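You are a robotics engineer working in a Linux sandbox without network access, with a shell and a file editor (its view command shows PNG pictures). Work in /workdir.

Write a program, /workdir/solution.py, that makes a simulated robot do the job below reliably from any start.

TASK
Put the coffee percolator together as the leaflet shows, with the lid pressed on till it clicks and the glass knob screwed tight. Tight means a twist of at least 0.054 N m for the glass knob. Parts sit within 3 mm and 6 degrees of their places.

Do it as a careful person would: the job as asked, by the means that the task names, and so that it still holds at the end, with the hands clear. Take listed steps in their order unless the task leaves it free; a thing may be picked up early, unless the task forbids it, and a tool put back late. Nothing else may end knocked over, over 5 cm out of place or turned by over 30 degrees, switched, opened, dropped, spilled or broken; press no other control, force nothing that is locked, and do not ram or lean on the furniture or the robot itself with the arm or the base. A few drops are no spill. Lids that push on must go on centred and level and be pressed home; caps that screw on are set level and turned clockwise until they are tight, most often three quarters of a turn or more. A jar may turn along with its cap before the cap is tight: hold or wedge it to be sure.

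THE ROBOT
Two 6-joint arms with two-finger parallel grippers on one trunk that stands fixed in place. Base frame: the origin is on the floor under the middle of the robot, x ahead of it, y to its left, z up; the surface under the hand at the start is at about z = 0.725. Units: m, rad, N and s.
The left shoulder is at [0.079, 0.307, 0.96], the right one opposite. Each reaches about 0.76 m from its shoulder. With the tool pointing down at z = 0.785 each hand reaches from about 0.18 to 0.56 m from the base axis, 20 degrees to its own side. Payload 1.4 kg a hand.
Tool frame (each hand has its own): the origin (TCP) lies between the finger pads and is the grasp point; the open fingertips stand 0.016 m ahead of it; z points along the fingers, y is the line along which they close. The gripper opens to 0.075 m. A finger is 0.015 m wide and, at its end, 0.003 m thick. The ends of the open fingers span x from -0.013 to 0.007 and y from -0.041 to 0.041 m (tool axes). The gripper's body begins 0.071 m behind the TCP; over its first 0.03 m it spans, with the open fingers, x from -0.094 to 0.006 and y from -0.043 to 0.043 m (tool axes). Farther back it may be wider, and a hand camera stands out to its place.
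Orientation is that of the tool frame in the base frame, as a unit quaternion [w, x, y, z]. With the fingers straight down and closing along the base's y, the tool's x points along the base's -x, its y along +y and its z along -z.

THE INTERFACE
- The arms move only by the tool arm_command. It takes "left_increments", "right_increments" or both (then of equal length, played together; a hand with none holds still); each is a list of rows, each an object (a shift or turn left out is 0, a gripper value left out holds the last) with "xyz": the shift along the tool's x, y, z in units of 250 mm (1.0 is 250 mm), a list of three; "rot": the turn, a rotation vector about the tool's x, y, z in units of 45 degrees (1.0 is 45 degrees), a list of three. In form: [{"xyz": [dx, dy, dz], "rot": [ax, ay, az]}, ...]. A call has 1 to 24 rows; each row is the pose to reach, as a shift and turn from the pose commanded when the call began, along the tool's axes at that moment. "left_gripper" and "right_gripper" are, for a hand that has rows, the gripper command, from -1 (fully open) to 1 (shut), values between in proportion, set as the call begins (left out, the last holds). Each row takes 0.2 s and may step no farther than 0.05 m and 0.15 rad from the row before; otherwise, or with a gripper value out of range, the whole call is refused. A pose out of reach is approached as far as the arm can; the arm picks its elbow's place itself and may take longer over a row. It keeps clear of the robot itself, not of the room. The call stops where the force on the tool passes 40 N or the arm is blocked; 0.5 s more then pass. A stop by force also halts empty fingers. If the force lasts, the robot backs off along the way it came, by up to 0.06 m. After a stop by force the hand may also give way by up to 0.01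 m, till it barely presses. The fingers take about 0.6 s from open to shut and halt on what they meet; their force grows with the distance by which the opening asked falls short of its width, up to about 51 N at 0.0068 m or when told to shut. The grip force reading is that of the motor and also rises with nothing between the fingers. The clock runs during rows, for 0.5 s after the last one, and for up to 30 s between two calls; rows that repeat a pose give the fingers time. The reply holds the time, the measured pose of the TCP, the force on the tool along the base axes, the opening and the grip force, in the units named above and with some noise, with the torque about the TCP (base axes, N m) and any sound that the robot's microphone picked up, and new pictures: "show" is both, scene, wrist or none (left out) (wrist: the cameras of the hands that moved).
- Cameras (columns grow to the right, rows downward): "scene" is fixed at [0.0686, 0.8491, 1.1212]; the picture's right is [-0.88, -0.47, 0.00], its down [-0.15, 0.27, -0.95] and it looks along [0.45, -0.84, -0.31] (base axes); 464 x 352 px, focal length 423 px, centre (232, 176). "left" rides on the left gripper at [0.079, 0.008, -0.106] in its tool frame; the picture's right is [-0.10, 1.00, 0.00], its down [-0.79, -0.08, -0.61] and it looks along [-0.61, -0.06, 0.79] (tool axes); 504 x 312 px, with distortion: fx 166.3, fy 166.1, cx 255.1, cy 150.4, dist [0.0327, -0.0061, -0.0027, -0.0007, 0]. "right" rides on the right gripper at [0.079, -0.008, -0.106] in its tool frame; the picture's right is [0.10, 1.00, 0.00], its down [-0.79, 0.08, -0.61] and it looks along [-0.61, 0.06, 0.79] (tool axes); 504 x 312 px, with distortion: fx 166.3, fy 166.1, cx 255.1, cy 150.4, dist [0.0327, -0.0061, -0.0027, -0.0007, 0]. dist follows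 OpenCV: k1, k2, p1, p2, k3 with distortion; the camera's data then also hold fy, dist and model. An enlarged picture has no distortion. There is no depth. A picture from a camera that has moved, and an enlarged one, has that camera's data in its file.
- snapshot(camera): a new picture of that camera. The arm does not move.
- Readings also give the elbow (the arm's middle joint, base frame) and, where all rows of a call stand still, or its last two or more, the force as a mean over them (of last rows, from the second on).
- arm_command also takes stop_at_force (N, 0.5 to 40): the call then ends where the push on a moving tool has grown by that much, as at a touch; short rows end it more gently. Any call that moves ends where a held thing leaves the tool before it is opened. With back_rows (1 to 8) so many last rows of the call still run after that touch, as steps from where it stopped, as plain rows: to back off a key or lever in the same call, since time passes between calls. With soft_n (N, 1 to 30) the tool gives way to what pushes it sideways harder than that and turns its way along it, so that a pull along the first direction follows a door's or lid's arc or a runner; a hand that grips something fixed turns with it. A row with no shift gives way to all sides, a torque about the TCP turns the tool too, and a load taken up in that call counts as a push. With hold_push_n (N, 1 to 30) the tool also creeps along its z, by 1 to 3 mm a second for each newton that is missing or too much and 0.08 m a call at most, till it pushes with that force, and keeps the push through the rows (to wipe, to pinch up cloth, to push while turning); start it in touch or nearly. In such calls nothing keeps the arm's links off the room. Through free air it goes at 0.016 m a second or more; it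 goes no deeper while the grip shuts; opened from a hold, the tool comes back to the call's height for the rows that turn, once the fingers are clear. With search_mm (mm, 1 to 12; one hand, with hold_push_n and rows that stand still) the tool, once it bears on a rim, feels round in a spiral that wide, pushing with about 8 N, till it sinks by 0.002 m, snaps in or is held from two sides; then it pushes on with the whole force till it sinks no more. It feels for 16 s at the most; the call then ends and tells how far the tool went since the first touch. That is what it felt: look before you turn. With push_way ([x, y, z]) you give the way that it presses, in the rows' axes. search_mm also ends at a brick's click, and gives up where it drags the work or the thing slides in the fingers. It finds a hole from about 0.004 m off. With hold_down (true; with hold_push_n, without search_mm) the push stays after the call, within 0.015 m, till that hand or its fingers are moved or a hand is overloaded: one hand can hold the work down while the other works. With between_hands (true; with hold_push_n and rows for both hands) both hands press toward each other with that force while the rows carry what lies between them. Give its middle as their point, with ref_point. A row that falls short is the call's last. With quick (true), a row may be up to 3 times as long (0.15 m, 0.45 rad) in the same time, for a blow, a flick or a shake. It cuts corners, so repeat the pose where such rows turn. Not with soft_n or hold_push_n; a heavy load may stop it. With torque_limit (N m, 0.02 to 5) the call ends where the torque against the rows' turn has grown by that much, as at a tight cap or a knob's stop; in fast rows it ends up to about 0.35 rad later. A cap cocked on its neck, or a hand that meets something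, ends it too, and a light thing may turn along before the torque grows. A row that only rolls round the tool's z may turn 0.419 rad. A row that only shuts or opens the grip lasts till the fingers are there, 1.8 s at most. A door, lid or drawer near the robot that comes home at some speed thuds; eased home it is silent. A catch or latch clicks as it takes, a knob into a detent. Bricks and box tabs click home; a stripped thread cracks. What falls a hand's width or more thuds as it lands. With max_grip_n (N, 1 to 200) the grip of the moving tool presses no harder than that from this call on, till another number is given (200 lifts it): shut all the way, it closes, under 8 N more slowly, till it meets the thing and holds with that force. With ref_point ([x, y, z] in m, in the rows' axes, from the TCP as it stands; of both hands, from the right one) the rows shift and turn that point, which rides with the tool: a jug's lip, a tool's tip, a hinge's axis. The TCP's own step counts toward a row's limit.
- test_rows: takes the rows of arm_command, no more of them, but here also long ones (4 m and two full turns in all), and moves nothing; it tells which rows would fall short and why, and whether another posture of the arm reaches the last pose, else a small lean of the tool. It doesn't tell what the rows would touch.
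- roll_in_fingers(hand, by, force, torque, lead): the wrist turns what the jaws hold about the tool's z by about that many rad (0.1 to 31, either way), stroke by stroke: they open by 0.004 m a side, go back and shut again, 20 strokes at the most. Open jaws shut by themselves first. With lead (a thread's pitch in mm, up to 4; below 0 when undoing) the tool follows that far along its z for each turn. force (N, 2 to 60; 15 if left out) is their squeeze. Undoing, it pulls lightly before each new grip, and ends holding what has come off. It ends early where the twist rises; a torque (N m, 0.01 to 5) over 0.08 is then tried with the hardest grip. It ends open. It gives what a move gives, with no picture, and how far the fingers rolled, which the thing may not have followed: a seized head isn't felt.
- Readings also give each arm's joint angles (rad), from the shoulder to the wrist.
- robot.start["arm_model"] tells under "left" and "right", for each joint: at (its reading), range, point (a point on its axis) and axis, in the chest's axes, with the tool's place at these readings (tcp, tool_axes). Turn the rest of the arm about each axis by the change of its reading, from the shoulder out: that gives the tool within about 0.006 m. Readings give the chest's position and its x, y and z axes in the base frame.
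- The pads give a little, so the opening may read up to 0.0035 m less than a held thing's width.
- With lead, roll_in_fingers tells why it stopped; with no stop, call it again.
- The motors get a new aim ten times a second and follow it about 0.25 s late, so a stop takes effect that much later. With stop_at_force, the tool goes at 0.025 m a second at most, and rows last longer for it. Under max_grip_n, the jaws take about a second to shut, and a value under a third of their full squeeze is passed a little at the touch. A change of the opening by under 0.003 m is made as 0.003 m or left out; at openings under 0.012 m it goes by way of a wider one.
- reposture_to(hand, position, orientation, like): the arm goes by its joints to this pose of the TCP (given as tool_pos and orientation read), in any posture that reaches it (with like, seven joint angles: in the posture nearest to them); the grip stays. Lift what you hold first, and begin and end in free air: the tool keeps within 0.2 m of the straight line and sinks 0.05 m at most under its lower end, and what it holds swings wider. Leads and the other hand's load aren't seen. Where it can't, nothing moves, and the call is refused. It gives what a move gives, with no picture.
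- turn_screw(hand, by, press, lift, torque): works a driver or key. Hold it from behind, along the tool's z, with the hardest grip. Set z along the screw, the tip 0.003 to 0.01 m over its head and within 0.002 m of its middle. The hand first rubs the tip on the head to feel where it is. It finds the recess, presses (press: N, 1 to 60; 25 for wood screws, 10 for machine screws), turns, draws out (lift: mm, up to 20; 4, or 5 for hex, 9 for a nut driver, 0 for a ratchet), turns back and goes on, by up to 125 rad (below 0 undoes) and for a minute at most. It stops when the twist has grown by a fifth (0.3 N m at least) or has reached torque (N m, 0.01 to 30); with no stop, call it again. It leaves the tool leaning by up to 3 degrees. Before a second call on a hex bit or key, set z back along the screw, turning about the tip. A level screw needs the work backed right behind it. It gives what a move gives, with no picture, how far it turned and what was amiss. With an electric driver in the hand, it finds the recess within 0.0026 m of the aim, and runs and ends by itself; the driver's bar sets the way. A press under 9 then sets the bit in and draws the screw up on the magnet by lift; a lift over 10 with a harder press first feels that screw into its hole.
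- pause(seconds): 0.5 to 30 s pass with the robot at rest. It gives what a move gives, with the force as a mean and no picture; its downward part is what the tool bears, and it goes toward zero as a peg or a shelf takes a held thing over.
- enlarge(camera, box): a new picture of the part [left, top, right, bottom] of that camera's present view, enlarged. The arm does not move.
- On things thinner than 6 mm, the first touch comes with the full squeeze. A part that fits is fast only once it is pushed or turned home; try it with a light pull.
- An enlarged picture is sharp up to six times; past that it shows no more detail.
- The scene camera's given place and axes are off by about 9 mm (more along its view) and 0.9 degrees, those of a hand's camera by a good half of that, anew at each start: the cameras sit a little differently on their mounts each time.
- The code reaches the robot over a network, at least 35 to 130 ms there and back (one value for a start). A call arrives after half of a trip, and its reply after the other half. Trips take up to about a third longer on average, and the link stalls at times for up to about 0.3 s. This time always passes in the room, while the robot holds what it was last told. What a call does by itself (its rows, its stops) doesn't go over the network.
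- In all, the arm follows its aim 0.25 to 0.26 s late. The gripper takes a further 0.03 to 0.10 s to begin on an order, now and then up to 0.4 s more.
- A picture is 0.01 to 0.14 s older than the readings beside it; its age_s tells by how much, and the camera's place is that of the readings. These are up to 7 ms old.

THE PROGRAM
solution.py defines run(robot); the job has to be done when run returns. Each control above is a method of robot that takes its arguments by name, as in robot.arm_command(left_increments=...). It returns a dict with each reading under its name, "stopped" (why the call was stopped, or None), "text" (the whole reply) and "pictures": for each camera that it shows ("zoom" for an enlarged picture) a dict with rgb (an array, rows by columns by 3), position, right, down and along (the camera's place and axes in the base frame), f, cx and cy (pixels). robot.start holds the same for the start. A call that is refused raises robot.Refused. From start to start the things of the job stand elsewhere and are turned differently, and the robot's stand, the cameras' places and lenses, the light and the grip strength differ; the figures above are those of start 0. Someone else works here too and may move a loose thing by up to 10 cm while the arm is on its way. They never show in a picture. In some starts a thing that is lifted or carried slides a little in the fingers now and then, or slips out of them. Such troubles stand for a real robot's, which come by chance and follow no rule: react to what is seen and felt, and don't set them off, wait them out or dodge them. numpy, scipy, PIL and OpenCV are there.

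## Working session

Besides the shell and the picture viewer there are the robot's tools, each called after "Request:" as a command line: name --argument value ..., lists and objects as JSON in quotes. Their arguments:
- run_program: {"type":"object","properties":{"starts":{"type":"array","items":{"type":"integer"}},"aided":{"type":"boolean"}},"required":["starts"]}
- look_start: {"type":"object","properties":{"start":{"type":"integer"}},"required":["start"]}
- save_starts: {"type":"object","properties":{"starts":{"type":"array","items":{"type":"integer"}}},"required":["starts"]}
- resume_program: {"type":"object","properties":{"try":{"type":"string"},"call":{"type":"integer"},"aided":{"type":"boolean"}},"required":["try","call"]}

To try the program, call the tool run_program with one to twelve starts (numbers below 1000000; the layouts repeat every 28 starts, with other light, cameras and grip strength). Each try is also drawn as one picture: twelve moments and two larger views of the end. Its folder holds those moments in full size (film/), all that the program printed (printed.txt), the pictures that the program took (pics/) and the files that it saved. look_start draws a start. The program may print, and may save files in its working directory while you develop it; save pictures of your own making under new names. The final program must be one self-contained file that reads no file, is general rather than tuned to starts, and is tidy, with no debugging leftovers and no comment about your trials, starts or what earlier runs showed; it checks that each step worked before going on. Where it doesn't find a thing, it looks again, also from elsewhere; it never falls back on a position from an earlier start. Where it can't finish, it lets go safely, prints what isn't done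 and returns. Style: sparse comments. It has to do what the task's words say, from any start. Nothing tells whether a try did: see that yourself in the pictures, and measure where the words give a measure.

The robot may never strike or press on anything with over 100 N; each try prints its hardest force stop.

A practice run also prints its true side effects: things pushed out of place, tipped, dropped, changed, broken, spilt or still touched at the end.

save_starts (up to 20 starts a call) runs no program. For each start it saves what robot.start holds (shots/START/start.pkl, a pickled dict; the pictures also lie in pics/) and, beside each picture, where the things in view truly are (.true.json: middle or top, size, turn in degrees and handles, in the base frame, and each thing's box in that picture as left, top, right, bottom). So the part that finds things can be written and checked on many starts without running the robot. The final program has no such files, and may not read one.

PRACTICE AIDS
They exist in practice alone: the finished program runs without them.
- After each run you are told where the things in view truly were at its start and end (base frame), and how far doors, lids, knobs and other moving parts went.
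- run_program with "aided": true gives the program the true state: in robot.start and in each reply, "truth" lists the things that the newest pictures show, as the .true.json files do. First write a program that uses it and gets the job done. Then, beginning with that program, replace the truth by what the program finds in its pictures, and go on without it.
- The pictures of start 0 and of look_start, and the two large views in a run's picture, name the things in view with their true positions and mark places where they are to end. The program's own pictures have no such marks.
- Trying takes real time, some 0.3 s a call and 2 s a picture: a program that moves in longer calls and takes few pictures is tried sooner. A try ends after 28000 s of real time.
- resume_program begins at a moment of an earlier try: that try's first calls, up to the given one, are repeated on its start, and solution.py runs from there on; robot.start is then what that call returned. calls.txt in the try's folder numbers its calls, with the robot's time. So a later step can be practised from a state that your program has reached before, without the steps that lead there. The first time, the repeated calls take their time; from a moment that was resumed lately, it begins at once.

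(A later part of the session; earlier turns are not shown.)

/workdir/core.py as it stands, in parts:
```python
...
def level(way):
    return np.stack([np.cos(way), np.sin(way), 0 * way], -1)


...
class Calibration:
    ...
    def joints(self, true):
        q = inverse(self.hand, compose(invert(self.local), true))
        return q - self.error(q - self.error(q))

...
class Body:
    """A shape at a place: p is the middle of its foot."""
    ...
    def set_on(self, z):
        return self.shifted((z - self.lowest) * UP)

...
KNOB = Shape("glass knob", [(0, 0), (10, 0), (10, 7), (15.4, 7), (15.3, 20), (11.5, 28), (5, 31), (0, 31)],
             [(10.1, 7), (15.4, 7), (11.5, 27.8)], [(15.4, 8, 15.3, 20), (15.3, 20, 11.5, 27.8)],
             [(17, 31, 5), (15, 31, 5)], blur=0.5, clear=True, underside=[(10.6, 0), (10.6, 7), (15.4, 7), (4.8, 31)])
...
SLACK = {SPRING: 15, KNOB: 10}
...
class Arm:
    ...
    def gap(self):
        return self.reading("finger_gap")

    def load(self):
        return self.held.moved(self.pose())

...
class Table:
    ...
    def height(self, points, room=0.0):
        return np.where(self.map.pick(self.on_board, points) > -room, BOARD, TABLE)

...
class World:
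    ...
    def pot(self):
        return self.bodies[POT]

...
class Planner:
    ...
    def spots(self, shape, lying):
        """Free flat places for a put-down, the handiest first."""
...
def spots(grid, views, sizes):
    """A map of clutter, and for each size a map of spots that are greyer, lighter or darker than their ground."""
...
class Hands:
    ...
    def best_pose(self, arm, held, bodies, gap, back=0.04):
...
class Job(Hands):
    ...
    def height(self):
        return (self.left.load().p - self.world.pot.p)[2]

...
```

```bash
cd /workdir && cat src/h_job.py src/i_run.py; cat x_full.py x_part.py x_run.py use.sh build.sh final.py
```

```text
# ---------------------------------------------------------------- assembly

class Job(Hands):
    def __init__(self, robot):
        super().__init__(robot)
        self.over_pot = False  # whether the part in work may have been left in the pot
        self.turned = 0.0
        self.tight = False

    def register(self, arm, also=(), shift=4 * MM, whole=False):
        """A picture of the pot or of its mouth, which also tells exactly where this hand is beside the pot."""
        pot = self.world.pot
        rim = pot.at(POT.height) + 0.05 * level(np.arange(12) * np.pi / 6)
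        view = arm.zoom(np.vstack([pot.hull() if whole else rim - 0.02 * UP, rim, pot.top, *also]), shift + 3 * MM)
        covers = self.world.around(POT) + ([self.left.load()] if self.left.held else [])
        seen = locate([pot], [view], Doubt(shift, 1 + 100 * shift if whole else 0.04, 0.4 * shift), covers)
        note('pot', arm.hand, view, seen, pot)
        if seen.score < 0.38:
            raise Trouble("the pot is not where it was seen")
        if arm is self.left:
            self.world.move_pot((seen.top - pot.top) * [1, 1, 0])
        R = swing(seen.axis, UP)
        arm.correct(Pose(self.world.pot.top - R @ seen.top, R))
        view.place()
        return view

    def both_views(self, also=(), afresh=False):
        """One picture from the working hand and one from the side."""
        if afresh:
            self.register(self.left, shift=0.02, whole=True)
            goal, _ = self.world.viewpoint(self.right, self.world.pot.at(0.15), 0.31, 64, POT, ahead=(14, 20), turned=0.15)
            if norm(self.right.pose().p - goal.p) > 0.05:
                self.travel(self.right, goal)
                self.right.grip(OPEN)
            self.register(self.right, shift=0.02, whole=True)
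        return [self.register(arm, also) for arm in self.arms]

    def find_stem(self, views):
        guess = self.world.bodies[STEM]
        covers = self.world.around(STEM) + ([self.left.load()] if self.left.held else [])
        stem = follow_up(guess, views, Doubt(0.8 * MM, 0.5, MM), Doubt(4 * MM, 3, MM), covers)
        note('stem', '', views, stem, guess)
        if stem.score > 0.35:
            self.world.bodies[STEM] = stem

    def measure(self, afresh=False):
        views = self.both_views([self.left.load().hull()], afresh)
        self.check_hold(self.left, views)
        if self.left.held.shape is SPRING or (self.left.held.shape in THREADED and self.height() > 0.162):
            self.find_stem(views)

    def height(self):
        return (self.left.load().p - self.world.pot.p)[2]

    def miss(self):
        """How far the held part's foot is to the side of the stem's tip or the pot's middle."""
        centre = self.world.bodies[STEM].top if self.left.held.shape in THREADED else self.world.pot.p
        return (self.left.load().p - centre) * [1, 1, 0]

    def stage(self, shape):
        """Hold the part over the pot and measure it from two sides."""
        arm = self.left
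        pose = self.best_pose(arm, arm.held, [self.world.seat(shape, STAGE[shape] - SEAT[shape])], arm.gap(), back=0)
        self.travel(arm, pose)
        self.over_pot = True
        self.measure(afresh=True)

    def centre(self, height, tolerance):
        arm = self.left
        foot = Body(arm.held.shape, arm.load().p - self.miss() + (height - self.height()) * UP)
        arm.settle(bring(arm.pose(), arm.load(), foot), tolerance, 8 * MM, arm.held.p)

    def aim(self, height, tolerance=0.7 * MM):
        """Centre the held part, upright and with its foot at this height, until the pictures agree."""
        arm = self.left
        for k in range(7):
            self.centre(height, 0.8 * tolerance)
            if arm.held.shape is STEM:
                self.register(arm, whole=True)
            else:
                self.measure()
            note('aim', self.miss()[:2] * 1000, (self.height() - height) * 1000, arm.load().tilt)
            if norm(self.miss()) < tolerance + 0.1 * MM * k and abs(self.height() - height) < 2 * MM and arm.load().tilt < 2:
                return
        if norm(self.miss()) > 2.5 * MM:
            raise Trouble(f"the {arm.held.shape.name} could not be centred")

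    def lower(self, height, step):
        """Go down step by step. Where the part meets something, ease off and return False."""
        arm = self.left
        start, drop = arm.pose(), self.height() - height
        for depth in np.linspace(0, drop, int(abs(drop) / step) + 2)[1:]:
            arm.move(shifted(start, -depth * UP), 3 * MM)
            lag = arm.pose().p - start.p + depth * UP
            if norm(lag) > 4.5 * MM:
                note('blocked', self.height() * 1000, lag * 1000, arm.reading('ft_force'))
                arm.move(shifted(arm.pose(), (abs(lag[2]) + MM) * UP), 3 * MM)
                return False
        return True

    def enter(self, over, inside, limit):
        """Aim at one height and go down to another, until the part is seen to have got below the limit."""
        arm = self.left
        for _ in range(4):
            self.aim(over)
            self.lower(inside, 6 * MM)
            self.measure()
            note('entered', self.height() * 1000, self.miss()[:2] * 1000, arm.load().tilt)
            if self.height() < limit and norm(self.miss()) < 4.5 * MM and arm.load().tilt < (8 if arm.held.shape is SPRING else 4):
                return
            self.raise_load(arm)
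            self.measure(afresh=True)
        raise Trouble(f"the {arm.held.shape.name} does not go in")

    def depth(self):
        """The lowest that the held part's foot can go while the opened fingers stay clear."""
        arm, shape = self.left, self.left.held.shape
        heights = SEAT[shape] + np.arange(0, 0.07, MM)
        middles, radii = hand_balls(arm.gap() + 0.009)
        points = carried(arm.pose(), middles) + (heights - self.height())[:, None, None] * UP
        walls = [self.world.pot] + [self.world.bodies[s] for s in self.world.fitted if s is BASKET]
        return heights[np.argmax(np.min([gap_to(body, points, radii) for body in walls], 0) > 2 * MM)]

    def stand_stem(self):
        """Hold the stem's base just over the well in the pot's floor, into which it settles when let go."""
        self.centre(STAGE[STEM], 2 * MM)
        for height, tolerance in ((0.08, 2 * MM), (0.02, 2 * MM), (SEAT[STEM] + 5 * MM, 0.5 * MM)):
            if not self.lower(height, 8 * MM):
                return
            self.aim(height, tolerance)

    def thread(self):
        """Pass the held part over the stem's tip and down to its seat."""
        shape, tip = self.left.held.shape, SEAT[STEM] + STEM.height
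        self.enter(tip + (7 if shape is SPRING else 5) * MM, tip - 13 * MM, tip - 8 * MM)
        depth = max(self.depth(), SEAT[shape] + 2 * MM)
        if self.lower(depth, 8 * MM) and shape is DISC:
            self.centre(depth, 0.7 * MM)

    def press_lid(self):
        arm = self.left
        self.enter(0.141, 0.133, 0.1362)
        arm.press(2)
        for force in (16, 21, 27):
            sound = str(arm.press(force, 14, self.bearing()).get("heard"))
            clicked = "snap" in sound or "click" in sound
            if clicked:
                break
        arm.press(2, 20, self.bearing())
        if not clicked:
            self.check_hold(arm)
            if self.height() > SEAT[LID] + 2 * MM:
                raise Trouble("the lid does not click")

    def bearing(self):
        """The way to push on the pot: the soft arm gives way outward, so the push leans inward."""
        return unit(-UP - 0.42 * level(heading("left", self.world.pot.p)))

    def look_in_pot(self, shape):
        """The part as it lies at or over its seat, or None."""
        self.travel(self.left, self.world.viewpoint(self.left, self.world.pot.at(0.12), 0.21, 25, POT)[0])
        self.world.bodies.pop(shape, None)
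        views = self.both_views([self.world.seat(shape).hull()], afresh=True)
        guesses = [self.world.seat(shape, over) for over in np.arange(0, STAGE[shape] - SEAT[shape], 8 * MM)[:1 if shape is STEM else 9]]
        body = locate(guesses, views, Doubt({STEM: 3, SPRING: 0.6}.get(shape, 1.5) * MM, 3, 3 * MM), self.world.around(shape))
        note('seated', '', views, body, guesses[0])
        if body.score < SEEN:
            return None
        self.world.bodies[shape] = body
        if shape in THREADED:
            self.find_stem(views)
        return body

    def is_seated(self, body):
        aside, over, tilt = {STEM: (2.5, 3, 1.2), SPRING: (5, 15, 15)}.get(body.shape, (4.5, 4, 6))
        off = (body.middle - self.world.seat(body.shape).middle) / MM
        return norm(off[:2]) < aside and abs(off[2]) < over and body.tilt < tilt

    def install(self, shape, attempt):
        """Fit one part; where it ends askew in the pot, take it up and fit it again."""
        if shape in self.world.fitted:
            return
        body = self.look_in_pot(shape) if self.over_pot or (attempt in (2, 4) and shape is not KNOB) else None
        for _ in range(4):
            self.over_pot = False
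            if body and self.is_seated(body):
                return self.record(shape)
            if body:
                self.pick(self.left, body, 0, 20)
            else:
                self.fetch(shape, 1 + attempt)
            self.stage(shape)
            if shape is KNOB:
                self.enter(0.167, 0.159, 0.1618)
                return self.record(shape)
            if shape is LID:
                self.press_lid()
                self.record(shape)
                self.left.held = None
                return self.withdraw(self.left, self.left.pose())
            self.stand_stem() if shape is STEM else self.thread()
            note('foot', (self.left.load().p - self.world.pot.p) * 1000)
            self.release(self.left)
            body = self.look_in_pot(shape)
            if not body:
                raise Trouble(f"the {shape.name} is not to be seen in the pot")
        raise Trouble(f"the {shape.name} is not in its place")

    def record(self, shape):
        world = self.world
        world.fitted.append(shape)
        self.over_pot = False
        if shape is LID:
            world.bodies = {s: body for s, body in world.bodies.items() if s not in world.fitted}
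            world.bodies[POT] = Body(COVERED, world.pot.p)
        elif shape is not STEM:
            world.bodies[shape] = world.seat(shape)

    def stroke_start(self):
        """The pose in which the handiest clockwise stroke on the knob begins."""
        knob = self.world.seat(KNOB, 2 * MM)
        poses = poses_for(holding(KNOB, 0, 20), knob, 6)
        cost = self.world.rate(self.left, poses, 0.045, knob, back=0)
        start = np.argmin(np.sum([np.roll(cost, k) for k in range(11)], 0))
        return Pose(poses.p[start], poses.R[start])

    def twist(self, degrees, step, **options):
        """Turn the gripped knob clockwise. Returns whether the torque stopped it."""
        arm, start = self.left, self.left.pose()
        path = [arm.calibration.joints(compose(about(self.world.pot.p, -np.radians(a) * UP), start))
                for a in np.linspace(0, degrees, int(degrees / step) + 1)[1:]]
        stopped = arm.command(arm.rows(path + path[-1:]), **options)["stopped"]
        self.turned -= np.degrees(rotvec(arm.pose().R @ start.R.T)[2])
        note('twist', self.turned, stopped and stopped[:40], arm.gap(), arm.reading('ft_force'), arm.reading('moment'))
        if stopped and "torque" not in stopped:
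            raise Trouble("the hand was stopped on the knob")
        return bool(stopped)

    def stroke(self):
        """Grip the knob, bear down on it to hold the pot, and turn. Returns whether it is tight."""
        arm = self.left
        arm.grip(0.046)
        arm.move(self.stroke_start())
        self.register(arm)
        arm.settle(self.stroke_start(), 0.8 * MM)
        arm.grip(0, 30)
        if abs(arm.gap() - 0.03) > 3 * MM:
            if arm.gap() < 0.02:
                self.world.fitted.remove(KNOB)
            raise Trouble("the grip on the knob missed")
        arm.move(shifted(arm.pose(), 5 * MM * self.bearing()))
        if not self.twist(60, 6, torque_limit=TORQUE):
            return False
        # A stop by torque springs back a little, so the last turn is a plain one, in which the pot slips.
        self.twist(10, 2)
        self.rig.call("pause", seconds=1.5)
        note('proof', arm.reading('moment'))
        return arm.reading("moment")[2] > TORQUE

    def screw_knob(self, attempt):
        arm = self.left
        self.install(KNOB, attempt)
        note('=====', 'screw')
        if arm.held:
            arm.held = None
            arm.press(3)
            self.twist(30, 6)
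        else:
            self.travel(arm, shifted(self.stroke_start(), 0.04 * UP))
            self.register(arm, shift=0.02, whole=True)
        self.tight = any(self.stroke() for _ in range(20))
        if not self.tight:
            raise Trouble("the knob does not get tight")

    def persist(self, step, *arguments):
        """Try a step until it works, taking stock after each failure."""
        for attempt in range(6):
            try:
                if attempt:
                    self.empty_hands()
                    self.look_around()
                return step(*arguments, attempt)
            except Exception as trouble:
                note('TROUBLE', trouble)
                last = trouble
        raise last

    def assemble(self):
        self.calibrate()
        for shape in PARTS[:-1]:
            note('=====', shape.name)
            self.persist(self.install, shape)
            note('fitted', shape)
        note('=====', 'knob')
        self.persist(self.screw_knob)

    def stand_back(self):
        """Set down what is still held, or else just let it go, and bring both hands clear."""
        with suppress(Exception):
            self.empty_hands()
        for arm in self.arms:
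            with suppress(Exception):
                if arm.held:
                    arm.press(2, 24)
                    self.release(arm)
                self.park(arm)
            with suppress(Exception):
                arm.grip(OPEN)

    def undone(self):
        steps = [f"fitting the {shape.name}" for shape in PARTS if shape not in self.world.fitted]
        return steps + ["screwing the knob tight"] * (not self.tight)


def run(robot):
    job = Job(robot)
    try:
        job.assemble()
    except Exception as trouble:
        print(f"Stopped: {trouble}. Not done: {', '.join(job.undone())}.")
    else:
        print("The percolator is put together: the lid is pressed home and the knob is tight.")
    job.stand_back()
from x_run import *
def run(robot):
    robot,J=begin(robot,3000)
    try: J.assemble(); builtins.print('done')
    except BaseException as e:
        print(traceback.format_exc()); builtins.print('FAILED',repr(e)[:150])
        if not isinstance(e,Exception): return
    J.stand_back()
    builtins.print('calls',robot.n,'troubles',open('notes.txt').read().count('TROUBLE'))
from x_run import *
def run(robot):
    robot,J=begin(robot,1500)
    try:
        J.calibrate()
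        T={t['name']:t for t in robot.start['truth']}
        odd=[n for n in ('stem','spring','knob') if T.get(NAMES[n],{}).get('tilt',0)>45] or ['knob']
        for n in odd:
            core.note('=====',n)
            if n=='stem': J.persist(J.install,STEM)
            else: J.persist(lambda attempt: J.fetch(SH[n],1+attempt))
            core.note('fitted',SH[n]); builtins.print('done',n)
    except BaseException as e:
        print(traceback.format_exc()); builtins.print('FAILED',repr(e)[:150])
    builtins.print('calls',robot.n,'troubles',open('notes.txt').read().count('TROUBLE'))
from x_data import *
import core,os,traceback
import builtins
def print(*a,**k):
    with open('notes.txt','a') as f: builtins.print(*a,file=f)
core.print=print
N=[0]; T0=time.time(); ROBOT=[None]; JOB=[None]
SHORT={v:k for k,v in SH.items()}; SHORT[COVERED]='pot'
def note(*w):
    r=ROBOT[0]; head=f'[{r.n} {time.time()-T0:.0f}s]'; J=JOB[0]; os.makedirs('ov',exist_ok=True)
    if len(w)>=5 and isinstance(w[3],Body):
        tag,hand,vs,b,g=w[:5]; vs=vs if isinstance(vs,list) else [vs]; N[0]+=1
        way=turn(UP*heading('left',b.p))
        print(head,f'#{N[0]}',tag,hand,SHORT[b.shape],'sc %.2f'%b.score,'d',((b.middle-g.middle)@way*1000).round(1),'da %.1f'%angle(b.axis,g.axis),'tilt %.1f'%b.tilt,*w[5:])
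        for k,v in enumerate(vs): cv2.imwrite(f'ov/{N[0]:03d}{"ab"[k]}_{tag}.jpg',draw(v,[b]))
    elif w[0]=='stock':
        T=J.world.table; im=np.clip((np.exp(T.tones)-20),0,255); im=(255*(im/255)**.7*(.4+.6*T.top[...,None])).astype(np.uint8)
        uv=lambda p:tuple(((p[:2]-T.map.low)/T.map.step).astype(int)[::-1].tolist())
        for s,b in J.world.bodies.items():
            cv2.circle(im,uv(b.p),int(s.radius/.002)+2,(255,0,0),1); cv2.line(im,uv(b.p),uv(b.top),(255,0,0))
        for f in J.world.fittings[:6]: cv2.circle(im,uv(J.world.pot.p+f[:3]),3,(0,0,255),1)
        N[0]+=1; cv2.imwrite(f'ov/{N[0]:03d}_stock.jpg',im[::-1,::-1,::-1])
        print(head,f'#{N[0]} stock',*[f'{SHORT[s]} {b.middle[:2].round(3)}'+(' t%.0f'%b.tilt if b.tilt>20 else '') for s,b in J.world.bodies.items()])
    elif w[0]=='fitted':
        if r.truth: tell(SHORT[w[1]])
    elif w[0]=='TROUBLE':
        checkpoint(J,f'T{r.n}'); print(head,*w); (not isinstance(w[1],Trouble)) and print(traceback.format_exc())
    elif w[0]=='=====':
        print(head,*w); checkpoint(J,w[1].split()[-1])
    else: print(head,*[np.round(x,4) if isinstance(x,(float,np.ndarray)) else x for x in w])
core.note=note
def tell(n):
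    r=ROBOT[0]; T=r.truth
    if NAMES[n] not in T: return
    a=T[NAMES[n]]; p=T[NAMES['pot']]
    print('   TRUTH',n,((np.array(a['centre'])-p['centre'])[:2]*1000-[3.6]*level(np.radians(p['yaw']))[:2]*-1).round(0),(np.array(a['foot_top_z'])-.725)*1000,'tilt',a['tilt'],'yaw',a['yaw'],'pot',p['centre'],p['yaw'],p['tilt'])
def begin(robot,limit=1500):
    ROBOT[0]=robot=Rec(robot,limit); JOB[0]=Job(robot); return robot,JOB[0]
import copyreg
def _shape(n): return getattr(core,n)
copyreg.pickle(Shape,lambda s:(_shape,(next(k for k,v in vars(core).items() if v is s),)))
def checkpoint(J,name,extra=None):
    r=J.rig.robot; J.rig.robot=None
    pickle.dump((J,extra),open(f'ck_{name}.pkl','wb')); J.rig.robot=r
def restore(robot,path,limit=1500):
    ROBOT[0]=robot=Rec(robot,limit); J,extra=pickle.load(open(path,'rb')); J.rig.robot=robot; JOB[0]=J; return robot,J,extra

class Replay:
    Refused=type('Refused',(Exception,),{})
    def __init__(s,run,n): s.L=load(run); s.n=n; s.truth={}; s.start=s.L[0][2]
    def __getattr__(s,name):
        def f(**k):
            s.n+=1; assert s.L[s.n][0]==name,(s.n,name,s.L[s.n][0]); return s.L[s.n][2]
        return f
def replay(run,ck,n):
    run=os.path.abspath('/workdir/runs/'+run); os.makedirs('/tmp/rp',exist_ok=True); os.chdir('/tmp/rp'); open('notes.txt','w')
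    J,_=pickle.load(open(f'{run}/ck_{ck}.pkl','rb')); ROBOT[0]=J.rig.robot=Replay(run,n); JOB[0]=J; return J
cd /workdir; ./build.sh; printf "import sys; sys.path.insert(0,'/workdir')\nfrom $1 import run\n" > solution.py
cd /workdir; cat src/*.py > core.py
import re,glob
s=''.join(open(f).read() for f in sorted(glob.glob('/workdir/src/*.py')))
s=s.replace('def note(*words):\n    pass\n\n\n','')
s=''.join(l for l in s.splitlines(True) if not re.match(r'\s*note\(',l))
assert 'note(' not in s
open('/workdir/solution.py','w').write(s); compile(s,'s','exec'); print(len(s.splitlines()),'lines')
```

```bash
cd /workdir && cat src/b_view.py src/c1_fit.py src/c1b_mount.py
```

```text
# ---------------------------------------------------------------- pictures

def camera_pose(picture):
    u, _, v = np.linalg.svd(np.stack([picture[k] for k in ("right", "down", "along")], 1))
    return Pose(np.array(picture["position"], float), u @ v)


def log_tones(rgb):
    return np.log(rgb.astype(np.float32) + 20)


class View:
    """A hand camera's picture, placed by the arm's calibration."""

    def __init__(self, picture, calibration, gap):
        self.rgb, self.calibration, self.gap = picture["rgb"], calibration, gap
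        self.f = np.array([picture["f"], picture.get("fy", picture["f"])])
        self.centre = np.array([picture["cx"], picture["cy"]]) - 0.5
        self.dist = picture.get("dist")
        self.size = np.array(self.rgb.shape[1::-1])
        self.read = compose(camera_pose(picture), invert(calibration.given_mount))
        self.layers, self.smoothed = log_tones(self.rgb), {}
        self.other_hand = None
        self.place()

    def place(self):
        self.tool = self.calibration.true(self.read)
        self.p, self.R = compose(self.tool, self.calibration.mount())

    def project(self, points):
        c = (points - self.p) @ self.R
        xy = np.clip(c[..., :2] / np.maximum(c[..., 2:], 1e-4), -2.2, 2.2)
        if self.dist is not None:
            k1, k2, p1, p2, _ = self.dist
            x, y = xy[..., 0], xy[..., 1]
            r = x * x + y * y
            g = 1 + k1 * r + k2 * r * r
            xy = np.stack([x * g + 2 * p1 * x * y + p2 * (r + 2 * x * x),
                           y * g + p1 * (r + 2 * y * y) + 2 * p2 * x * y], -1)
        return xy * self.f + self.centre

    def contains(self, uv, margin=2):
        return ((uv >= margin) & (uv < self.size - 1 - margin)).all(-1)

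    def pixel(self, point):
        """The width that one pixel covers at this point."""
        return (point - self.p) @ self.R[:, 2] / self.f[0]

    def tones(self, sigma):
        sigma = round(sigma, 1)
        if sigma not in self.smoothed:
            self.smoothed = dict(list(self.smoothed.items())[-4:])
            self.smoothed[sigma] = cv2.GaussianBlur(self.layers, (0, 0), sigma)
        return self.smoothed[sigma]

    def with_texture(self, size):
        """This view with one more layer, in which a pattern finer than size (px) shows as a solid."""
        view, grey = copy(self), self.layers.mean(2)
        disc = cv2.getStructuringElement(cv2.MORPH_ELLIPSE, (int(np.clip(size, 2, 60)) | 1,) * 2)
        contrast = cv2.morphologyEx(grey, cv2.MORPH_CLOSE, disc) - cv2.morphologyEx(grey, cv2.MORPH_OPEN, disc)
        view.layers, view.smoothed = np.dstack([self.layers, np.clip(contrast, 0.2, 0.8)]), {}
        return view

    def unblocked(self):
        """A mask of the pixels that the hand does not cover."""
        mask = np.full(self.rgb.shape[:2], 255, np.uint8)
        for piece in hand_pieces(self.gap):
            uv = self.project(self.tool.p + piece @ self.tool.R.T)
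            cv2.fillConvexPoly(mask, cv2.convexHull(uv.astype(np.int32)), 0)
        return cv2.erode(mask, np.ones((9, 9), np.uint8), borderValue=0)


def sample(image, uv, mode=cv2.INTER_LINEAR):
    uv = uv.astype(np.float32)
    return cv2.remap(image, uv[..., 0], uv[..., 1], mode)


# Sections through a finger: place along the tool's z, far edge, near edge, thickness.
FINGER = MM * np.array([[16, -8, 6, 3], [-14, -37, 6, 8], [-40, -62, 7, 17], [-60, -96, 7, 23], [-71, -96, 7, 23]])


def hand_pieces(gap):
    """The fingers and the gripper's body as convex pieces in the tool frame."""
    pieces = [np.array([[x, side * (gap / 2 + y), z] for z, far, near, thick in FINGER[k:k + 2]
                        for x in (far, near) for y in (0, thick)])
              for side in (-1, 1) for k in range(len(FINGER) - 1)]
    return pieces + [np.array([[x, y, z] for x in (-0.094, 0.008) for y in (-0.05, 0.05) for z in (-0.068, -0.13)])]


class Map:
    """A level grid onto which pictures are laid."""

    def __init__(self, low, high, step):
        self.low, self.step = np.array(low), step
        self.xy = np.stack(np.meshgrid(*(np.arange(a, b, step) for a, b in zip(low, high)), indexing="ij"), -1)

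    def points(self, z):
        return np.dstack([self.xy, np.full(self.xy.shape[:2], z)])

    def lay(self, view, z):
        uv = view.project(self.points(z))
        return sample(view.rgb, uv, cv2.INTER_CUBIC), sample(view.unblocked(), uv, cv2.INTER_NEAREST) > 0

    def mosaic(self, views):
        """The median of the views' tones at the height of the boards, and where there is any."""
        layers = []
        for view in views:
            rgb, seen = self.lay(view, BOARD)
            seen &= norm(self.points(BOARD) - view.p) < 0.55
            layers.append(np.where(seen[..., None], log_tones(rgb), np.inf))
        layers = np.sort(layers, 0)
        count = np.isfinite(layers).sum(0, keepdims=True)
        tones = sum(np.take_along_axis(layers, np.maximum(k, 0), 0)[0] for k in ((count - 1) // 2, count // 2)) / 2
        return np.where(count[0] > 0, tones, 3).astype(np.float32), count[0, ..., 0] > 0

    def pick(self, layer, points):
        cell = np.clip((points[..., :2] - self.low) / self.step + 0.5, 0, np.array(layer.shape[:2]) - 1).astype(int)
        return layer[cell[..., 0], cell[..., 1]]

    def place(self, columns_rows):
        return self.low + np.asarray(columns_rows)[..., ::-1] * self.step


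# ---------------------------------------------------------------- calibration from the table's texture

def table_features(view):
    grid = Map(view.p[:2] - [0.25, 0.45], view.p[:2] + [0.5, 0.45], 1.2 * MM)
    rgb, seen = grid.lay(view, TABLE)
    seen &= norm(grid.points(TABLE) - view.p) < 0.6
    grey = cv2.cvtColor(rgb, cv2.COLOR_RGB2GRAY)
    grey = cv2.convertScaleAbs(grey, alpha=120 / max(np.median(grey[seen]), 10))
    keys, marks = cv2.SIFT_create(900, contrastThreshold=0.008, edgeThreshold=15).detectAndCompute(
        grey, cv2.erode(seen.astype(np.uint8), np.ones((9, 9), np.uint8)))
    if len(keys) < 12:
        return None
    xy = grid.place([k.pt for k in keys])
    return xy, unit((np.c_[xy, np.full(len(xy), TABLE)] - view.p) @ view.R), marks


def match_features(a, b):
    pairs = np.array([(m.queryIdx, m.trainIdx) for m, n in cv2.BFMatcher().knnMatch(a[2], b[2], k=2)
                      if m.distance < 0.8 * n.distance and norm(a[0][m.queryIdx] - b[0][m.trainIdx]) < 0.08])
    if len(pairs) < 12:
        return []
    _, good = cv2.findHomography(a[0][pairs[:, 0]], b[0][pairs[:, 1]], cv2.RANSAC, 3 * MM)
    if good is None or good.sum() < 12:
        return []
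    pairs = pairs[good[:, 0] > 0]
    return [(a[1][i], b[1][j]) for i, j in pairs[::len(pairs) // 50 + 1]]


def calibrate(views, calibrations):
    """Set the arms' errors so that all pictures agree on the table top. Returns the misfit that is left."""
    features = [table_features(v) for v in views]
    matches = [(i, j, a, b) for i in range(len(views)) for j in range(i) if features[i] and features[j]
               for a, b in match_features(features[i], features[j])]
    if len(matches) < 200:
        return np.inf
    first, second, ray_a, ray_b = (np.array(column) for column in zip(*matches))
    mean, spread = np.array([c.values for c in calibrations]), np.tile(Calibration.SPREAD, (len(calibrations), 1))
    spread[:, 9:] = [0.003] * 3 + [0.2 * MM] * 3

    def misfit(x):
        for c, values in zip(calibrations, mean + spread * x.reshape(mean.shape)):
            c.values = values
        for v in views:
            v.place()
        p, R = np.array([v.p for v in views]), np.array([v.R for v in views])
        spots, ranges = [], 0
        for index, ray in ((first, ray_a), (second, ray_b)):
            d = np.einsum("nij,nj->ni", R[index], ray)
            t = (TABLE - p[index, 2]) / d[:, 2]
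            spots.append((p[index] + d * t[:, None])[:, :2])
            ranges = ranges + t
        slip = (spots[0] - spots[1]) * (0.7 / ranges)[:, None] / MM
        # A feature above the table slips along this way only, so the two ways are weighed apart.
        way = unit((p[first, :2] - spots[0]) / (p[first, 2:] - TABLE) - (p[second, :2] - spots[0]) / (p[second, 2:] - TABLE))
        return np.r_[np.sum(slip * way, 1), slip[:, 0] * way[:, 1] - slip[:, 1] * way[:, 0]]

    x = np.zeros(mean.size)
    for k in range(14):
        r = misfit(x)
        if k % 4 == 0:
            J = np.stack([(misfit(x + 0.01 * e) - r) / 0.01 for e in np.eye(len(x))], 1)
        w = 0.03 / (1 + (r / max(0.7, 20 * 0.65 ** k)) ** 2)
        x -= np.linalg.solve(J.T @ (J * w[:, None]) + np.eye(len(x)), J.T @ (w * r) + x)
    return np.median(np.abs(misfit(x))) * MM


# ---------------------------------------------------------------- fitting round parts to edges

class Shape:
    """A solid of revolution (mm): its section, the circles that show as edges, the walls that show in outline."""
    GRAIN = 0.25 * MM
    PAD = 160

    def __init__(self, name, section, circles=(), walls=(), grips=(), blur=0.0, texture=0.0, clear=False, underside=()):
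        self.name, self.blur, self.texture, self.clear = name, blur * MM, texture * MM, clear
        self.underside = MM * np.array(underside or circles)
        self.section, self.circles, self.walls, self.grips = (np.array(v, float) * MM for v in (section, circles, walls, grips))
        self.radius, self.height = self.section.max(0)
        air = np.ones((int(self.height / self.GRAIN) + 2 * self.PAD, int(self.radius / self.GRAIN) + self.PAD), np.uint8)
        cv2.fillPoly(air, [np.round(self.section / self.GRAIN + [0, self.PAD]).astype(np.int32)], 0)
        self.field = cv2.distanceTransform(air, cv2.DIST_L2, 5) * self.GRAIN

    def distance(self, local):
        """How far these points are from the solid: 0 inside, and too little beyond 40 mm."""
        r, z = np.hypot(local[..., 0], local[..., 1]) / self.GRAIN + 0.5, local[..., 2] / self.GRAIN + self.PAD + 0.5
        row, column = np.clip(z, 0, len(self.field) - 1), np.minimum(r, self.field.shape[1] - 1)
        return self.field[row.astype(int), column.astype(int)] + 0.7 * self.GRAIN * np.hypot(z - row, r - column)

    def edges(self, eye):
        """Points, tangents and outward nudges of all edges as seen from this point, in the shape's frame."""
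        points, tangents, nudges = [], [], []
        for r, z in self.circles if eye[2] > 0 else self.underside:
            a = np.linspace(0, 2 * np.pi, int(12 + 1500 * r), endpoint=False)
            points.append(r * level(a) + z * UP)
            tangents.append(level(a + np.pi / 2))
            nudges.append(np.zeros((len(a), 3)))
        for r0, z0, r1, z1 in self.walls:
            c = (r0 + (r1 - r0) * (eye[2] - z0) / (z1 - z0)) / max(norm(eye[:2]), 1e-6)
            for side in (-1, 1) if abs(c) < 0.95 else ():
                out = level(np.arctan2(eye[1], eye[0]) + side * np.arccos(c))
                foot, top = r0 * out + z0 * UP, r1 * out + z1 * UP
                n = int(np.clip(norm(top - foot) / (2.5 * MM), 4, 24))
                points.append(foot + (top - foot) * ((np.arange(n) + 0.5) / n)[:, None])
                tangents.append(np.tile(unit(top - foot), (n, 1)))
                nudges.append(np.tile(0.5 * MM * out, (n, 1)))
        return np.vstack(points), np.vstack(tangents), np.vstack(nudges)


class Body:
    """A shape at a place: p is the middle of its foot."""

    def __init__(self, shape, p, axis=UP, score=0.0):
        self.shape, self.p, self.axis, self.score = shape, np.array(p, float), unit(np.array(axis, float)), score
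        self.R = swing(UP, self.axis)

    def at(self, height):
        return self.p + height * self.axis

    @property
    def middle(self):
        return self.at(self.shape.height / 2)

    @property
    def top(self):
        return self.at(self.shape.height)

    @property
    def tilt(self):
        return angle(self.axis, UP)

    @property
    def lying(self):
        return 45 < self.tilt < 135

    @property
    def lowest(self):
        r, z = self.shape.section.T
        return self.p[2] + (z * self.axis[2] - r * norm(self.axis[:2])).min()

    def moved(self, motion):
        return Body(self.shape, motion.p + motion.R @ self.p, motion.R @ self.axis, self.score)

    def shifted(self, by):
        return Body(self.shape, self.p + by, self.axis, self.score)

    def set_on(self, z):
        return self.shifted((z - self.lowest) * UP)

    def distance(self, points):
        return self.shape.distance((points - self.p) @ self.R)

    def hull(self):
        ring = level(np.linspace(0, 2 * np.pi, 16, endpoint=False))
        return self.p + np.vstack([r * ring + z * UP for r, z in self.shape.section]) @ self.R.T

    def outline(self, view, others=()):
        """The edge points that this view can show, with their tangents."""
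        points, tangents, nudges = (v @ self.R.T for v in self.shape.edges((view.p - self.p) @ self.R))
        points = points + self.p
        rays = (points + nudges)[:, None] + unit(view.p - points)[:, None] * np.arange(MM, 0.11, 0.6 * MM)[:, None]
        blocked = np.zeros(len(points), bool)
        for tool, gap in filter(None, [(view.tool, view.gap), view.other_hand]):
            blocked |= in_fingers((rays[:, ::3] - tool.p) @ tool.R, gap, 1.2 * MM).any(1)
        for body in (*others, self):
            if not body.shape.clear:
                blocked |= (body.distance(rays) == 0).sum(1) > 1
        return points[~blocked], tangents[~blocked]


def in_fingers(local, gap, room):
    x, y, z = local[..., 0], np.abs(local[..., 1]) - gap / 2, local[..., 2]
    far, near, thick = (np.interp(-z, -FINGER[:, 0], FINGER[:, k]) for k in (1, 2, 3))
    return (z < FINGER[0, 0] + room) & (x > far - room) & (x < near + room) & (y > -room) & (y < thick + room)


def normals(view, points, tangents):
    uv = view.project(points)
    along = unit(view.project(points + 1e-4 * tangents) - uv)
    return uv, along[:, ::-1] * [1, -1]


def directions(tones, sigma):
    """Edge directions as doubled angles, with a strength that levels off."""
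    gx, gy = (cv2.Sobel(tones, cv2.CV_32F, dx, 1 - dx, scale=sigma / 8) for dx in (1, 0))
    xx, yy, xy = (gx * gx).mean(2), (gy * gy).mean(2), (gx * gy).mean(2)
    return np.dstack([xx - yy, 2 * xy]) / (xx + yy + 0.03 ** 2)[..., None]


def edge_field(view, sigma):
    return directions(view.tones(sigma), sigma)


def sweep(view, field, points, tangents, shifts):
    """How well the outline lies on edges after each shift."""
    keep = slice(None, None, len(points) // 130 + 1)
    points, tangents = points[keep], tangents[keep]
    n = normals(view, points, tangents)[1]
    doubled = np.c_[n[:, 0] ** 2 - n[:, 1] ** 2, 2 * n[:, 0] * n[:, 1]]
    uv = view.project(points + shifts[:, None])
    return (sample(field, uv) * doubled).sum(2).mean(1)


def find_edges(view, points, tangents, reach, sigma):
    """For each point: its normal, the offset (px) to the best edge along it, and that edge's strength."""
    uv, n = normals(view, points, tangents)
    step = sigma / 2
    s = np.arange(-int(reach / step) - 3, int(reach / step) + 4) * step
    tones = view.tones(0.8 * sigma)
    strip = sum(sample(tones, (uv + n[:, ::-1] * [t, -t] * sigma)[:, None] + n[:, None] * s[:, None]) for t in (-2, 0, 2)) / 3
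    slope = np.sqrt(((strip[:, 2:] - strip[:, :-2]) ** 2).mean(2))
    before, here, after = slope[:, :-2], slope[:, 1:-1], slope[:, 2:]
    strength = here ** 2 / (here ** 2 + 0.03 ** 2) * ((here >= before) & (here > after))
    s = s[2:-2]
    k = np.arange(len(uv)), (strength * here ** 0.2 * np.exp(-(s / reach) ** 2)).argmax(1)
    bend = np.minimum(2 * (before[k] - 2 * here[k] + after[k]), -1e-9)
    offset = s[k[1]] + step * np.clip((before[k] - after[k]) / bend, -0.5, 0.5)
    return uv, n, offset, strength[k] * view.contains(uv, 3)


# How far a guess may be off: in a plane and out of it, each as a shift (m) and a tilt (degrees).
Doubt = namedtuple("Doubt", "shift tilt off_shift off_tilt normal", defaults=(90, UP))


def refine(body, views, doubt, reach=2 * MM, others=(), prior=None):
    """Pull a body onto the edges in the views."""
    prior = prior or body
    pivot = body.shape.height / 2
    for width in reach * np.array([1, 0.7, 0.45, 0.3, 0.15, 0, 0]):
        data, found, total = [], 0.0, 0
        for view in views:
            points, tangents = body.outline(view, others)
            pixel = view.pixel(body.middle)
            if len(points) < 8 or pixel <= 0:
                continue
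            fine = max(1.0, body.shape.blur / pixel)
            span = max(width / pixel, 2.2 * fine)
            uv, n, offset, strength = find_edges(view, points, tangents, span, max(1.0, span / 5))
            motions = [*np.eye(3), *(np.cross(e, points - body.at(pivot)) for e in body.R.T[:2])]
            J = np.stack([((view.project(points + 1e-5 * m) - uv) * n).sum(1) / 1e-5 for m in motions], 1)
            data.append((J, offset, strength, span))
            found += (strength * np.exp(-(offset / (1.5 * fine)) ** 2)).sum()
            total += max(view.contains(uv, 3).sum(), 0.6 * len(uv))
        if not data:
            return Body(body.shape, body.p, body.axis)
        across, hinge = np.outer(doubt.normal, doubt.normal), np.cross(doubt.normal, prior.axis) @ body.R[:, :2]
        stiffness = block_diag((np.eye(3) - across) / doubt.shift ** 2 + across / doubt.off_shift ** 2,
                               np.eye(2) / np.radians(doubt.tilt) ** 2 + np.outer(hinge, hinge) / np.radians(doubt.off_tilt) ** 2)
        off = np.r_[body.at(pivot) - prior.at(pivot), np.cross(prior.axis, body.axis) @ body.R[:, :2]]
        x = np.zeros(5)
        for _ in range(4):
            H, g = stiffness, -stiffness @ off
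            for J, offset, strength, span in data:
                w = 0.3 * strength / ((0.3 * span) ** 2 + (offset - J @ x) ** 2)
                H, g = H + J.T @ (J * w[:, None]), g + J.T @ (w * offset)
            x = np.linalg.solve(H, g)
        axis = turn(body.R[:, :2] @ x[3:]) @ body.axis
        body = Body(body.shape, body.at(pivot) + x[:3] - pivot * axis, axis, found / total)
    return body


def peaks(scores, places, apart, count):
    chosen = []
    for k in np.argsort(-scores)[:2000]:
        if not chosen or norm(places[chosen] - places[k]).min() > apart:
            chosen.append(k)
            if len(chosen) == count:
                break
    return chosen


def lattice(reach, step):
    axes = [np.arange(-int(r / step), int(r / step) + 1) * step for r in reach]
    return np.stack(np.meshgrid(*axes, indexing="ij"), -1).reshape(-1, 3)


def locate(guesses, views, doubt, others=(), starts=3):
    """The best fit near any of these guesses."""
    if guesses[0].shape.texture:
        views = [v.with_texture(guesses[0].shape.texture / v.pixel(guesses[0].middle)) for v in views]
    reach = 1.5 * np.array([doubt.shift, doubt.shift, doubt.off_shift])
    step = max(reach[0] / 12, 0.8 * MM)
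    shifts = lattice(reach / [1, 1, 2], step) * [1, 1, 2] @ swing(UP, doubt.normal).T
    fields = [edge_field(v, np.clip(0.6 * step / v.pixel(guesses[0].middle), 1, 12)) for v in views]
    options = []
    for guess in guesses:
        outlines = [guess.outline(v, others) for v in views]
        scores = sum((sweep(v, f, *o, shifts) for v, f, o in zip(views, fields, outlines) if len(o[0]) > 8), 0 * shifts[:, 0])
        options += [(scores[k], guess, shifts[k]) for k in peaks(scores, shifts, 2.5 * step, starts)]
    options.sort(key=lambda option: -option[0])
    fits = [refine(guess.shifted(shift), views, doubt, max(1.5 * step, guess.shape.radius / 12), others, guess)
            for _, guess, shift in options[:starts + len(guesses) // 4]]
    return max(fits, key=lambda body: body.score)


def follow_up(body, views, slight, great, others):
    """Fit a body that has most likely not moved: a fit farther off must be clearly better."""
    near, far = (locate([body], views, doubt, others) for doubt in (slight, great))
    return far if far.score > near.score + 0.06 else near


# ---------------------------------------------------------------- calibration of a camera's mount

# A finger's outline as its camera sees it (mm, y from the pad's face): along the pad, and along the back.
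FINGER_OUTLINE = ([(6.7, 0.1, 16), (-4.1, 0.1, 16), (-15.3, 0.1, 4), (-23, 0.1, -8), (-31.9, 0.1, -24)],
                  [(6.7, 0.1, 16), (6.7, 2.9, 16), (6.7, 5, 4), (6.7, 7.75, -11.25), (6.7, 13.5, -25), (6.7, 18.9, -38)])


def finger_outline(view):
    lines = [(MM * np.array(line) + [0, view.gap / 2, 0]) * [1, side, 1] for line in FINGER_OUTLINE for side in (-1, 1)]
    pieces = [(a, b) for line in lines for a, b in zip(line, line[1:])]
    points = np.vstack([np.linspace(a, b, 9)[1:-1] for a, b in pieces])
    tangents = np.repeat([unit(b - a) for a, b in pieces], 7, 0)
    return view.tool.p + points @ view.tool.R.T, tangents @ view.tool.R.T


def calibrate_mount(views, calibration):
    """Place the camera on the hand so that the fingers show where they are. Returns the share of edges that fit."""
    def place(x):
        calibration.values[9:] = Calibration.SPREAD[9:] * x
        for v in views:
            v.place()

    place(np.zeros(6))
    shifts = lattice([15 * MM] * 3, MM)
    scores = sum(sweep(v, edge_field(v, 3), *finger_outline(v), shifts @ v.tool.R.T) for v in views)
    x = np.r_[0, 0, 0, -shifts[scores.argmax()] / Calibration.SPREAD[12:]]
    for reach in (12, 8, 6, 4, 3, 2.5, 2.5):
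        place(x)
        edges = [find_edges(v, *finger_outline(v), reach, max(1, reach / 5)) for v in views]
        uv, n, offset, strength = (np.concatenate(column) for column in zip(*edges))
        J = []
        for e in 0.01 * np.eye(6):
            place(x + e)
            J.append(((np.vstack([v.project(finger_outline(v)[0]) for v in views]) - uv) * n).sum(1) / 0.01)
        J, step = np.array(J).T, np.zeros(6)
        for _ in range(4):
            w = 0.3 * strength / ((0.25 * reach) ** 2 + (offset - J @ step) ** 2)
            step = np.linalg.solve(J.T @ (J * w[:, None]) + np.eye(6), J.T @ (w * offset) - x)
        x += step
    place(x)
    return np.mean(strength * np.exp(-(offset / 1.5) ** 2))
```

```bash
cd /workdir && cat x_r1.py x_p2.py nt.sh x_dev.py; ls runs | tail -20; ls /tmp/rp /tmp/w*.pkl
```

```text
from x_run import *
P=builtins.print
J=replay('023_start11','spring',38)
b=J.inspect(SPRING,1); P(b.middle,b.axis,np.degrees(np.arctan2(b.axis[1],b.axis[0])),np.degrees(heading('right',b.p)))
checkpoint(J,'s11')
J=replay('023_start3','knob',38)
try: J.fetch(KNOB,1)
except Trouble as e: P(e)
checkpoint(J,'k3')
a=J.right; P(a.pose(),a.held.p,a.held.axis,J.world.pot.p)
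P([s.round(3) for s in J.planner.spots(KNOB,False)],[(s.name,b.p.round(3)) for s,b in J.world.bodies.items()])
from x_n1 import *
import sys
def setup(s):
    f=f'/tmp/w{s}.pkl'
    if os.path.exists(f): return pickle.load(open(f,'rb'))
    rig,vs=dataset(f'runs/007_start{s}'); sv=[v for v in vs if v.tag=='survey'][:16]
    core.note=lambda *a:None
    align_arms(sv,[rig.arms[h].calibration for h in HANDS])
    W=World(); W.table=Table(sv); L=find_leads(W,sv); W.find_handle(sv); rig.robot=None; rig.reply=load(f'runs/007_start{s}')[0][2]
    T=vs[-1].truth
    pickle.dump((rig,W,L,T),open(f,'wb')); return rig,W,L,T
def chain(rig,W,body):
    P=Planner(W,rig.arms)
    for _ in range(5):
        W.bodies[body.shape]=body; t=time.time()
        try: b,arm,grip,lean,place=P.plan(body)
        except Trouble as e: builtins.print('   ',e); return
        H=Hands.__new__(Hands); H.world=W
        pose=H.best_pose(arm,holding(b.shape,grip,lean),[b],opening(b.shape,grip)); q=arm.calibration.joints(pose)
        builtins.print('    %.0fs'%(time.time()-t),arm.hand,'grip',grip,'lean',lean,'pitch %.0f'%angle(pose.R[:,2],-UP),'q',q.round(2),'cost %.1f'%P.costs(arm,b)[grip,list(LEANS).index(lean)],place and (place.p.round(3),place.axis.round(2)))
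        if not place: return
        body=place
if __name__=='__main__':
    for a in sys.argv[1:]:
        s,n=a.split(':'); rig,W,L,T=setup(s); shape=SH[n]; lead=L[shape][0]
        builtins.print(a,lead.p.round(3),lead.axis.round(2),'%.2f'%lead.score,{k:T[n][k] for k in ('centre','yaw','tilt')},'edge',W.table.map.pick(W.table.on_board,lead.middle))
        if n=='spring': bs=[laid(shape,np.r_[lead.p[:2],TABLE],w) for w in np.radians([0,20,-20,90])]
        elif n=='knob': bs=[flipped(Body(shape,lead.p))]
        else: bs=[lead.set_on(W.table.rest(lead))]
        for b in bs: chain(rig,W,b)
# usage: nt.sh run from to   (compact notes between two patterns)
sed -n "/$2/,/$3/p" runs/$1/notes.txt | grep -v -E "#[0-9]+ pot .* sc 0.[6-9]" | sed -E 's/ +/ /g; s/\[ /[/g; s/ \]/]/g; s/([0-9]\.[0-9])[0-9]{3}/\1/g; s/^\[([0-9]+) [0-9]+s\]/\1/' | cut -c1-${W:-150}
import sys,pickle,time,signal; sys.path.insert(0,'/workdir')
import numpy as np
np.set_printoptions(precision=4,suppress=True,linewidth=200)
class Rec:
    """wraps the robot, logs all calls to log.pkl (appending)"""
    def __init__(s,robot,limit=900):
        def boom(*a): raise KeyboardInterrupt('WATCHDOG')
        signal.signal(signal.SIGALRM,boom); signal.setitimer(signal.ITIMER_REAL,limit,5)
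        s.r=robot; s.start=robot.start; s.Refused=robot.Refused; s.f=open('log.pkl','wb'); s.n=0; s.truth={}; s.tag=''
        s.put('start',{},robot.start)
    def put(s,n,k,r):
        for t in r.get('truth') or []: s.truth[t['name']]=t
        pickle.dump((n,k,dict(r),s.tag),s.f); s.f.flush()
    def __getattr__(s,n):
        def f(**k):
            r=getattr(s.r,n)(**k); s.n+=1; s.put(n,k,r); return r
        return f
def load(run):
    f=open(run+'/log.pkl','rb'); L=[]
    while True:
        try: L.append(pickle.load(f))
        except Exception: return L
NAMES={'pot':'percolator pot','stem':'pump stem','spring':'basket spring','basket':'grounds basket','disc':'filter disc','plate':'spreader plate','lid':'percolator lid','knob':'glass knob'}
017_start9
018_start2
019_start2
019_start5
019_start7
019_start9
020_start7
020_start9
021_start7
022_start2
022_start5
022_start8
022_start9
023_start0
023_start1
023_start11
023_start12
023_start3
023_start4
023_start6
/tmp/w1.pkl
/tmp/w11.pkl
/tmp/w12.pkl
/tmp/w28.pkl
/tmp/w3.pkl
/tmp/w4.pkl
/tmp/w6.pkl

/tmp/rp:
ck_k3.pkl
ck_s11.pkl
notes.txt
ov
```

```bash
cd /workdir && export OMP_NUM_THREADS=1 && cat > x_r2.py <<'E'
from x_run import *
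P=builtins.print
J,_=pickle.load(open('/tmp/rp/ck_k3.pkl','rb')); JOB[0]=J
a=J.right; W=J.world
P(a.pose().p, a.pose().R.round(2), a.calibration.joints(a.pose()).round(2))
P('held',a.held.p,a.held.axis)
P([s.round(3) for s in J.planner.spots(KNOB,False)],[(s.name,b.p.round(3)) for s,b in W.bodies.items()])
P(W.fittings[:,:3]+W.pot.p)
place=Body(KNOB,[.339,-.024,W.table.height(np.array([.339,-.024,0]))])
shape=KNOB
leaning = [Body(shape, place.p, place.axis + np.tan(np.radians(tilt)) * place.R @ level(way)).set_on(place.lowest)
                   for tilt in range(5, SLACK.get(shape, 0) + 6, 5) for way in np.arange(12) * np.pi / 6]
try:
    pose=J.best_pose(a,a.held,[place]+leaning,a.gap()+.009); P(pose, a.calibration.joints(pose).round(2))
except Trouble as e: P(e)
E
timeout 300 python3 x_r2.py; W=170 ./nt.sh 023_start3 "===== knob" "XXXX" | head -40
```

```text
[ 0.263  -0.0182  0.7858] [[-0.71  0.5  -0.5 ]
 [ 0.41  0.87  0.29]
 [ 0.58  0.   -0.82]] [0.6  0.82 1.71 0.82 2.15 1.05]
held [ 0.0102 -0.0004 -0.0019] [-0.5729  0.0023  0.8196]
[array([0.448, 0.144, 0.725]), array([ 0.352, -0.016,  0.725]), array([0.4  , 0.192, 0.725]), array([0.448, 0.016, 0.725]), array([0.352, 0.256, 0.733])] [('pot', array([0.308, 0.083, 0.725])), ('basket', array([0.23 , 0.308, 0.733])), ('lid', array([ 0.424, -0.104,  0.733])), ('filter disc', array([ 0.328, -0.278,  0.725])), ('spreader plate', array([0.36 , 0.45 , 0.725])), ('pump stem', array([0.472, 0.295, 0.724])), ('spring', array([ 0.21 , -0.256,  0.733]))]
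[[0.2438 0.0965 0.846 ]
 [0.231  0.0992 0.843 ]
 [0.2222 0.1011 0.829 ]
 [0.2232 0.1009 0.81  ]
 [0.2232 0.1009 0.792 ]
 [0.2242 0.1006 0.775 ]
 [0.3641 0.0709 0.77  ]
 [0.3709 0.0695 0.791 ]
 [0.3768 0.0682 0.813 ]
 [0.3836 0.0668 0.834 ]
 [0.3924 0.0649 0.851 ]]
there is no free pose for the glass knob
38 ===== knob
43 #2 examine left knob sc 0.59 d [8. 7.8 -3.7] da 177.4 tilt 177.4 [0.53 0.59 0.3]
46 #3 examine left knob sc 0.61 d [8.5 6.9 -3.4] da 179.1 tilt 179.1 [0.44 0.61 0.42]
46 offset [4. 2. 0.] -48.0
46 plan right 0 145 (array([0.339, -0.024, 0.74]), array([0.87, 0.5 , 0.]))
51 #4 sight right knob sc 0.47 d [-6.5 -1.6 -1.9] da 2.1 tilt 177.9
54 #5 sight right knob sc 0.57 d [-0.3 -0.5 -1.6] da 2.1 tilt 177.9
56 gripped 30.3 [-0.2 -0.0 0.2]
58 #6 held right knob sc 0.52 d [-0.8 -0.8 -0.4] da 0.1 tilt 179.5
58 TROUBLE no clear way for the hand
61 #7 held right knob sc 0.51 d [-0.1 -0.4 -0.4] da 0.1 tilt 179.5
61 TROUBLE there is no place for the glass knob
64 #8 held right knob sc 0.52 d [-0.2 -0.2 -0.6] da 0.1 tilt 179.4
64 TROUBLE there is no place for the glass knob
67 #9 held right knob sc 0.54 d [0.1 -0. -0.5] da 0.1 tilt 179.3
67 TROUBLE there is no place for the glass knob
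69 #10 held right knob sc 0.53 d [-0. -0.1 -0.5] da 0.1 tilt 179.3
69 TROUBLE there is no place for the glass knob
71 #11 held right knob sc 0.55 d [0.1 -0. -0.3] da 0.1 tilt 179.3
71 TROUBLE there is no place for the glass knob
Traceback (most recent call last):
 File "/workdir/x_part.py", line 11, in run
 else: J.persist(lambda attempt: J.fetch(SH[n],1+attempt))
 ~~~~~~~~~^^^^^^^^^^^^^^^^^^^^^^^^^^^^^^^^^^^^^^^^^^
 File "/workdir/core.py", line 1874, in persist
 raise last
 File "/workdir/core.py", line 1868, in persist
 self.empty_hands()
 ~~~~~~~~~~~~~~~~^^
 File "/workdir/core.py", line 1583, in empty_hands
 self.put_down(arm, self.planner.way_out(arm))
 ~~~~~~~~~~~~~~~~~~~~^^^^^
 File "/workdir/core.py", line 1183, in way_out
 raise Trouble(f"there is no place for the {shape.name}")
core.Trouble: there is no place for the glass knob
```

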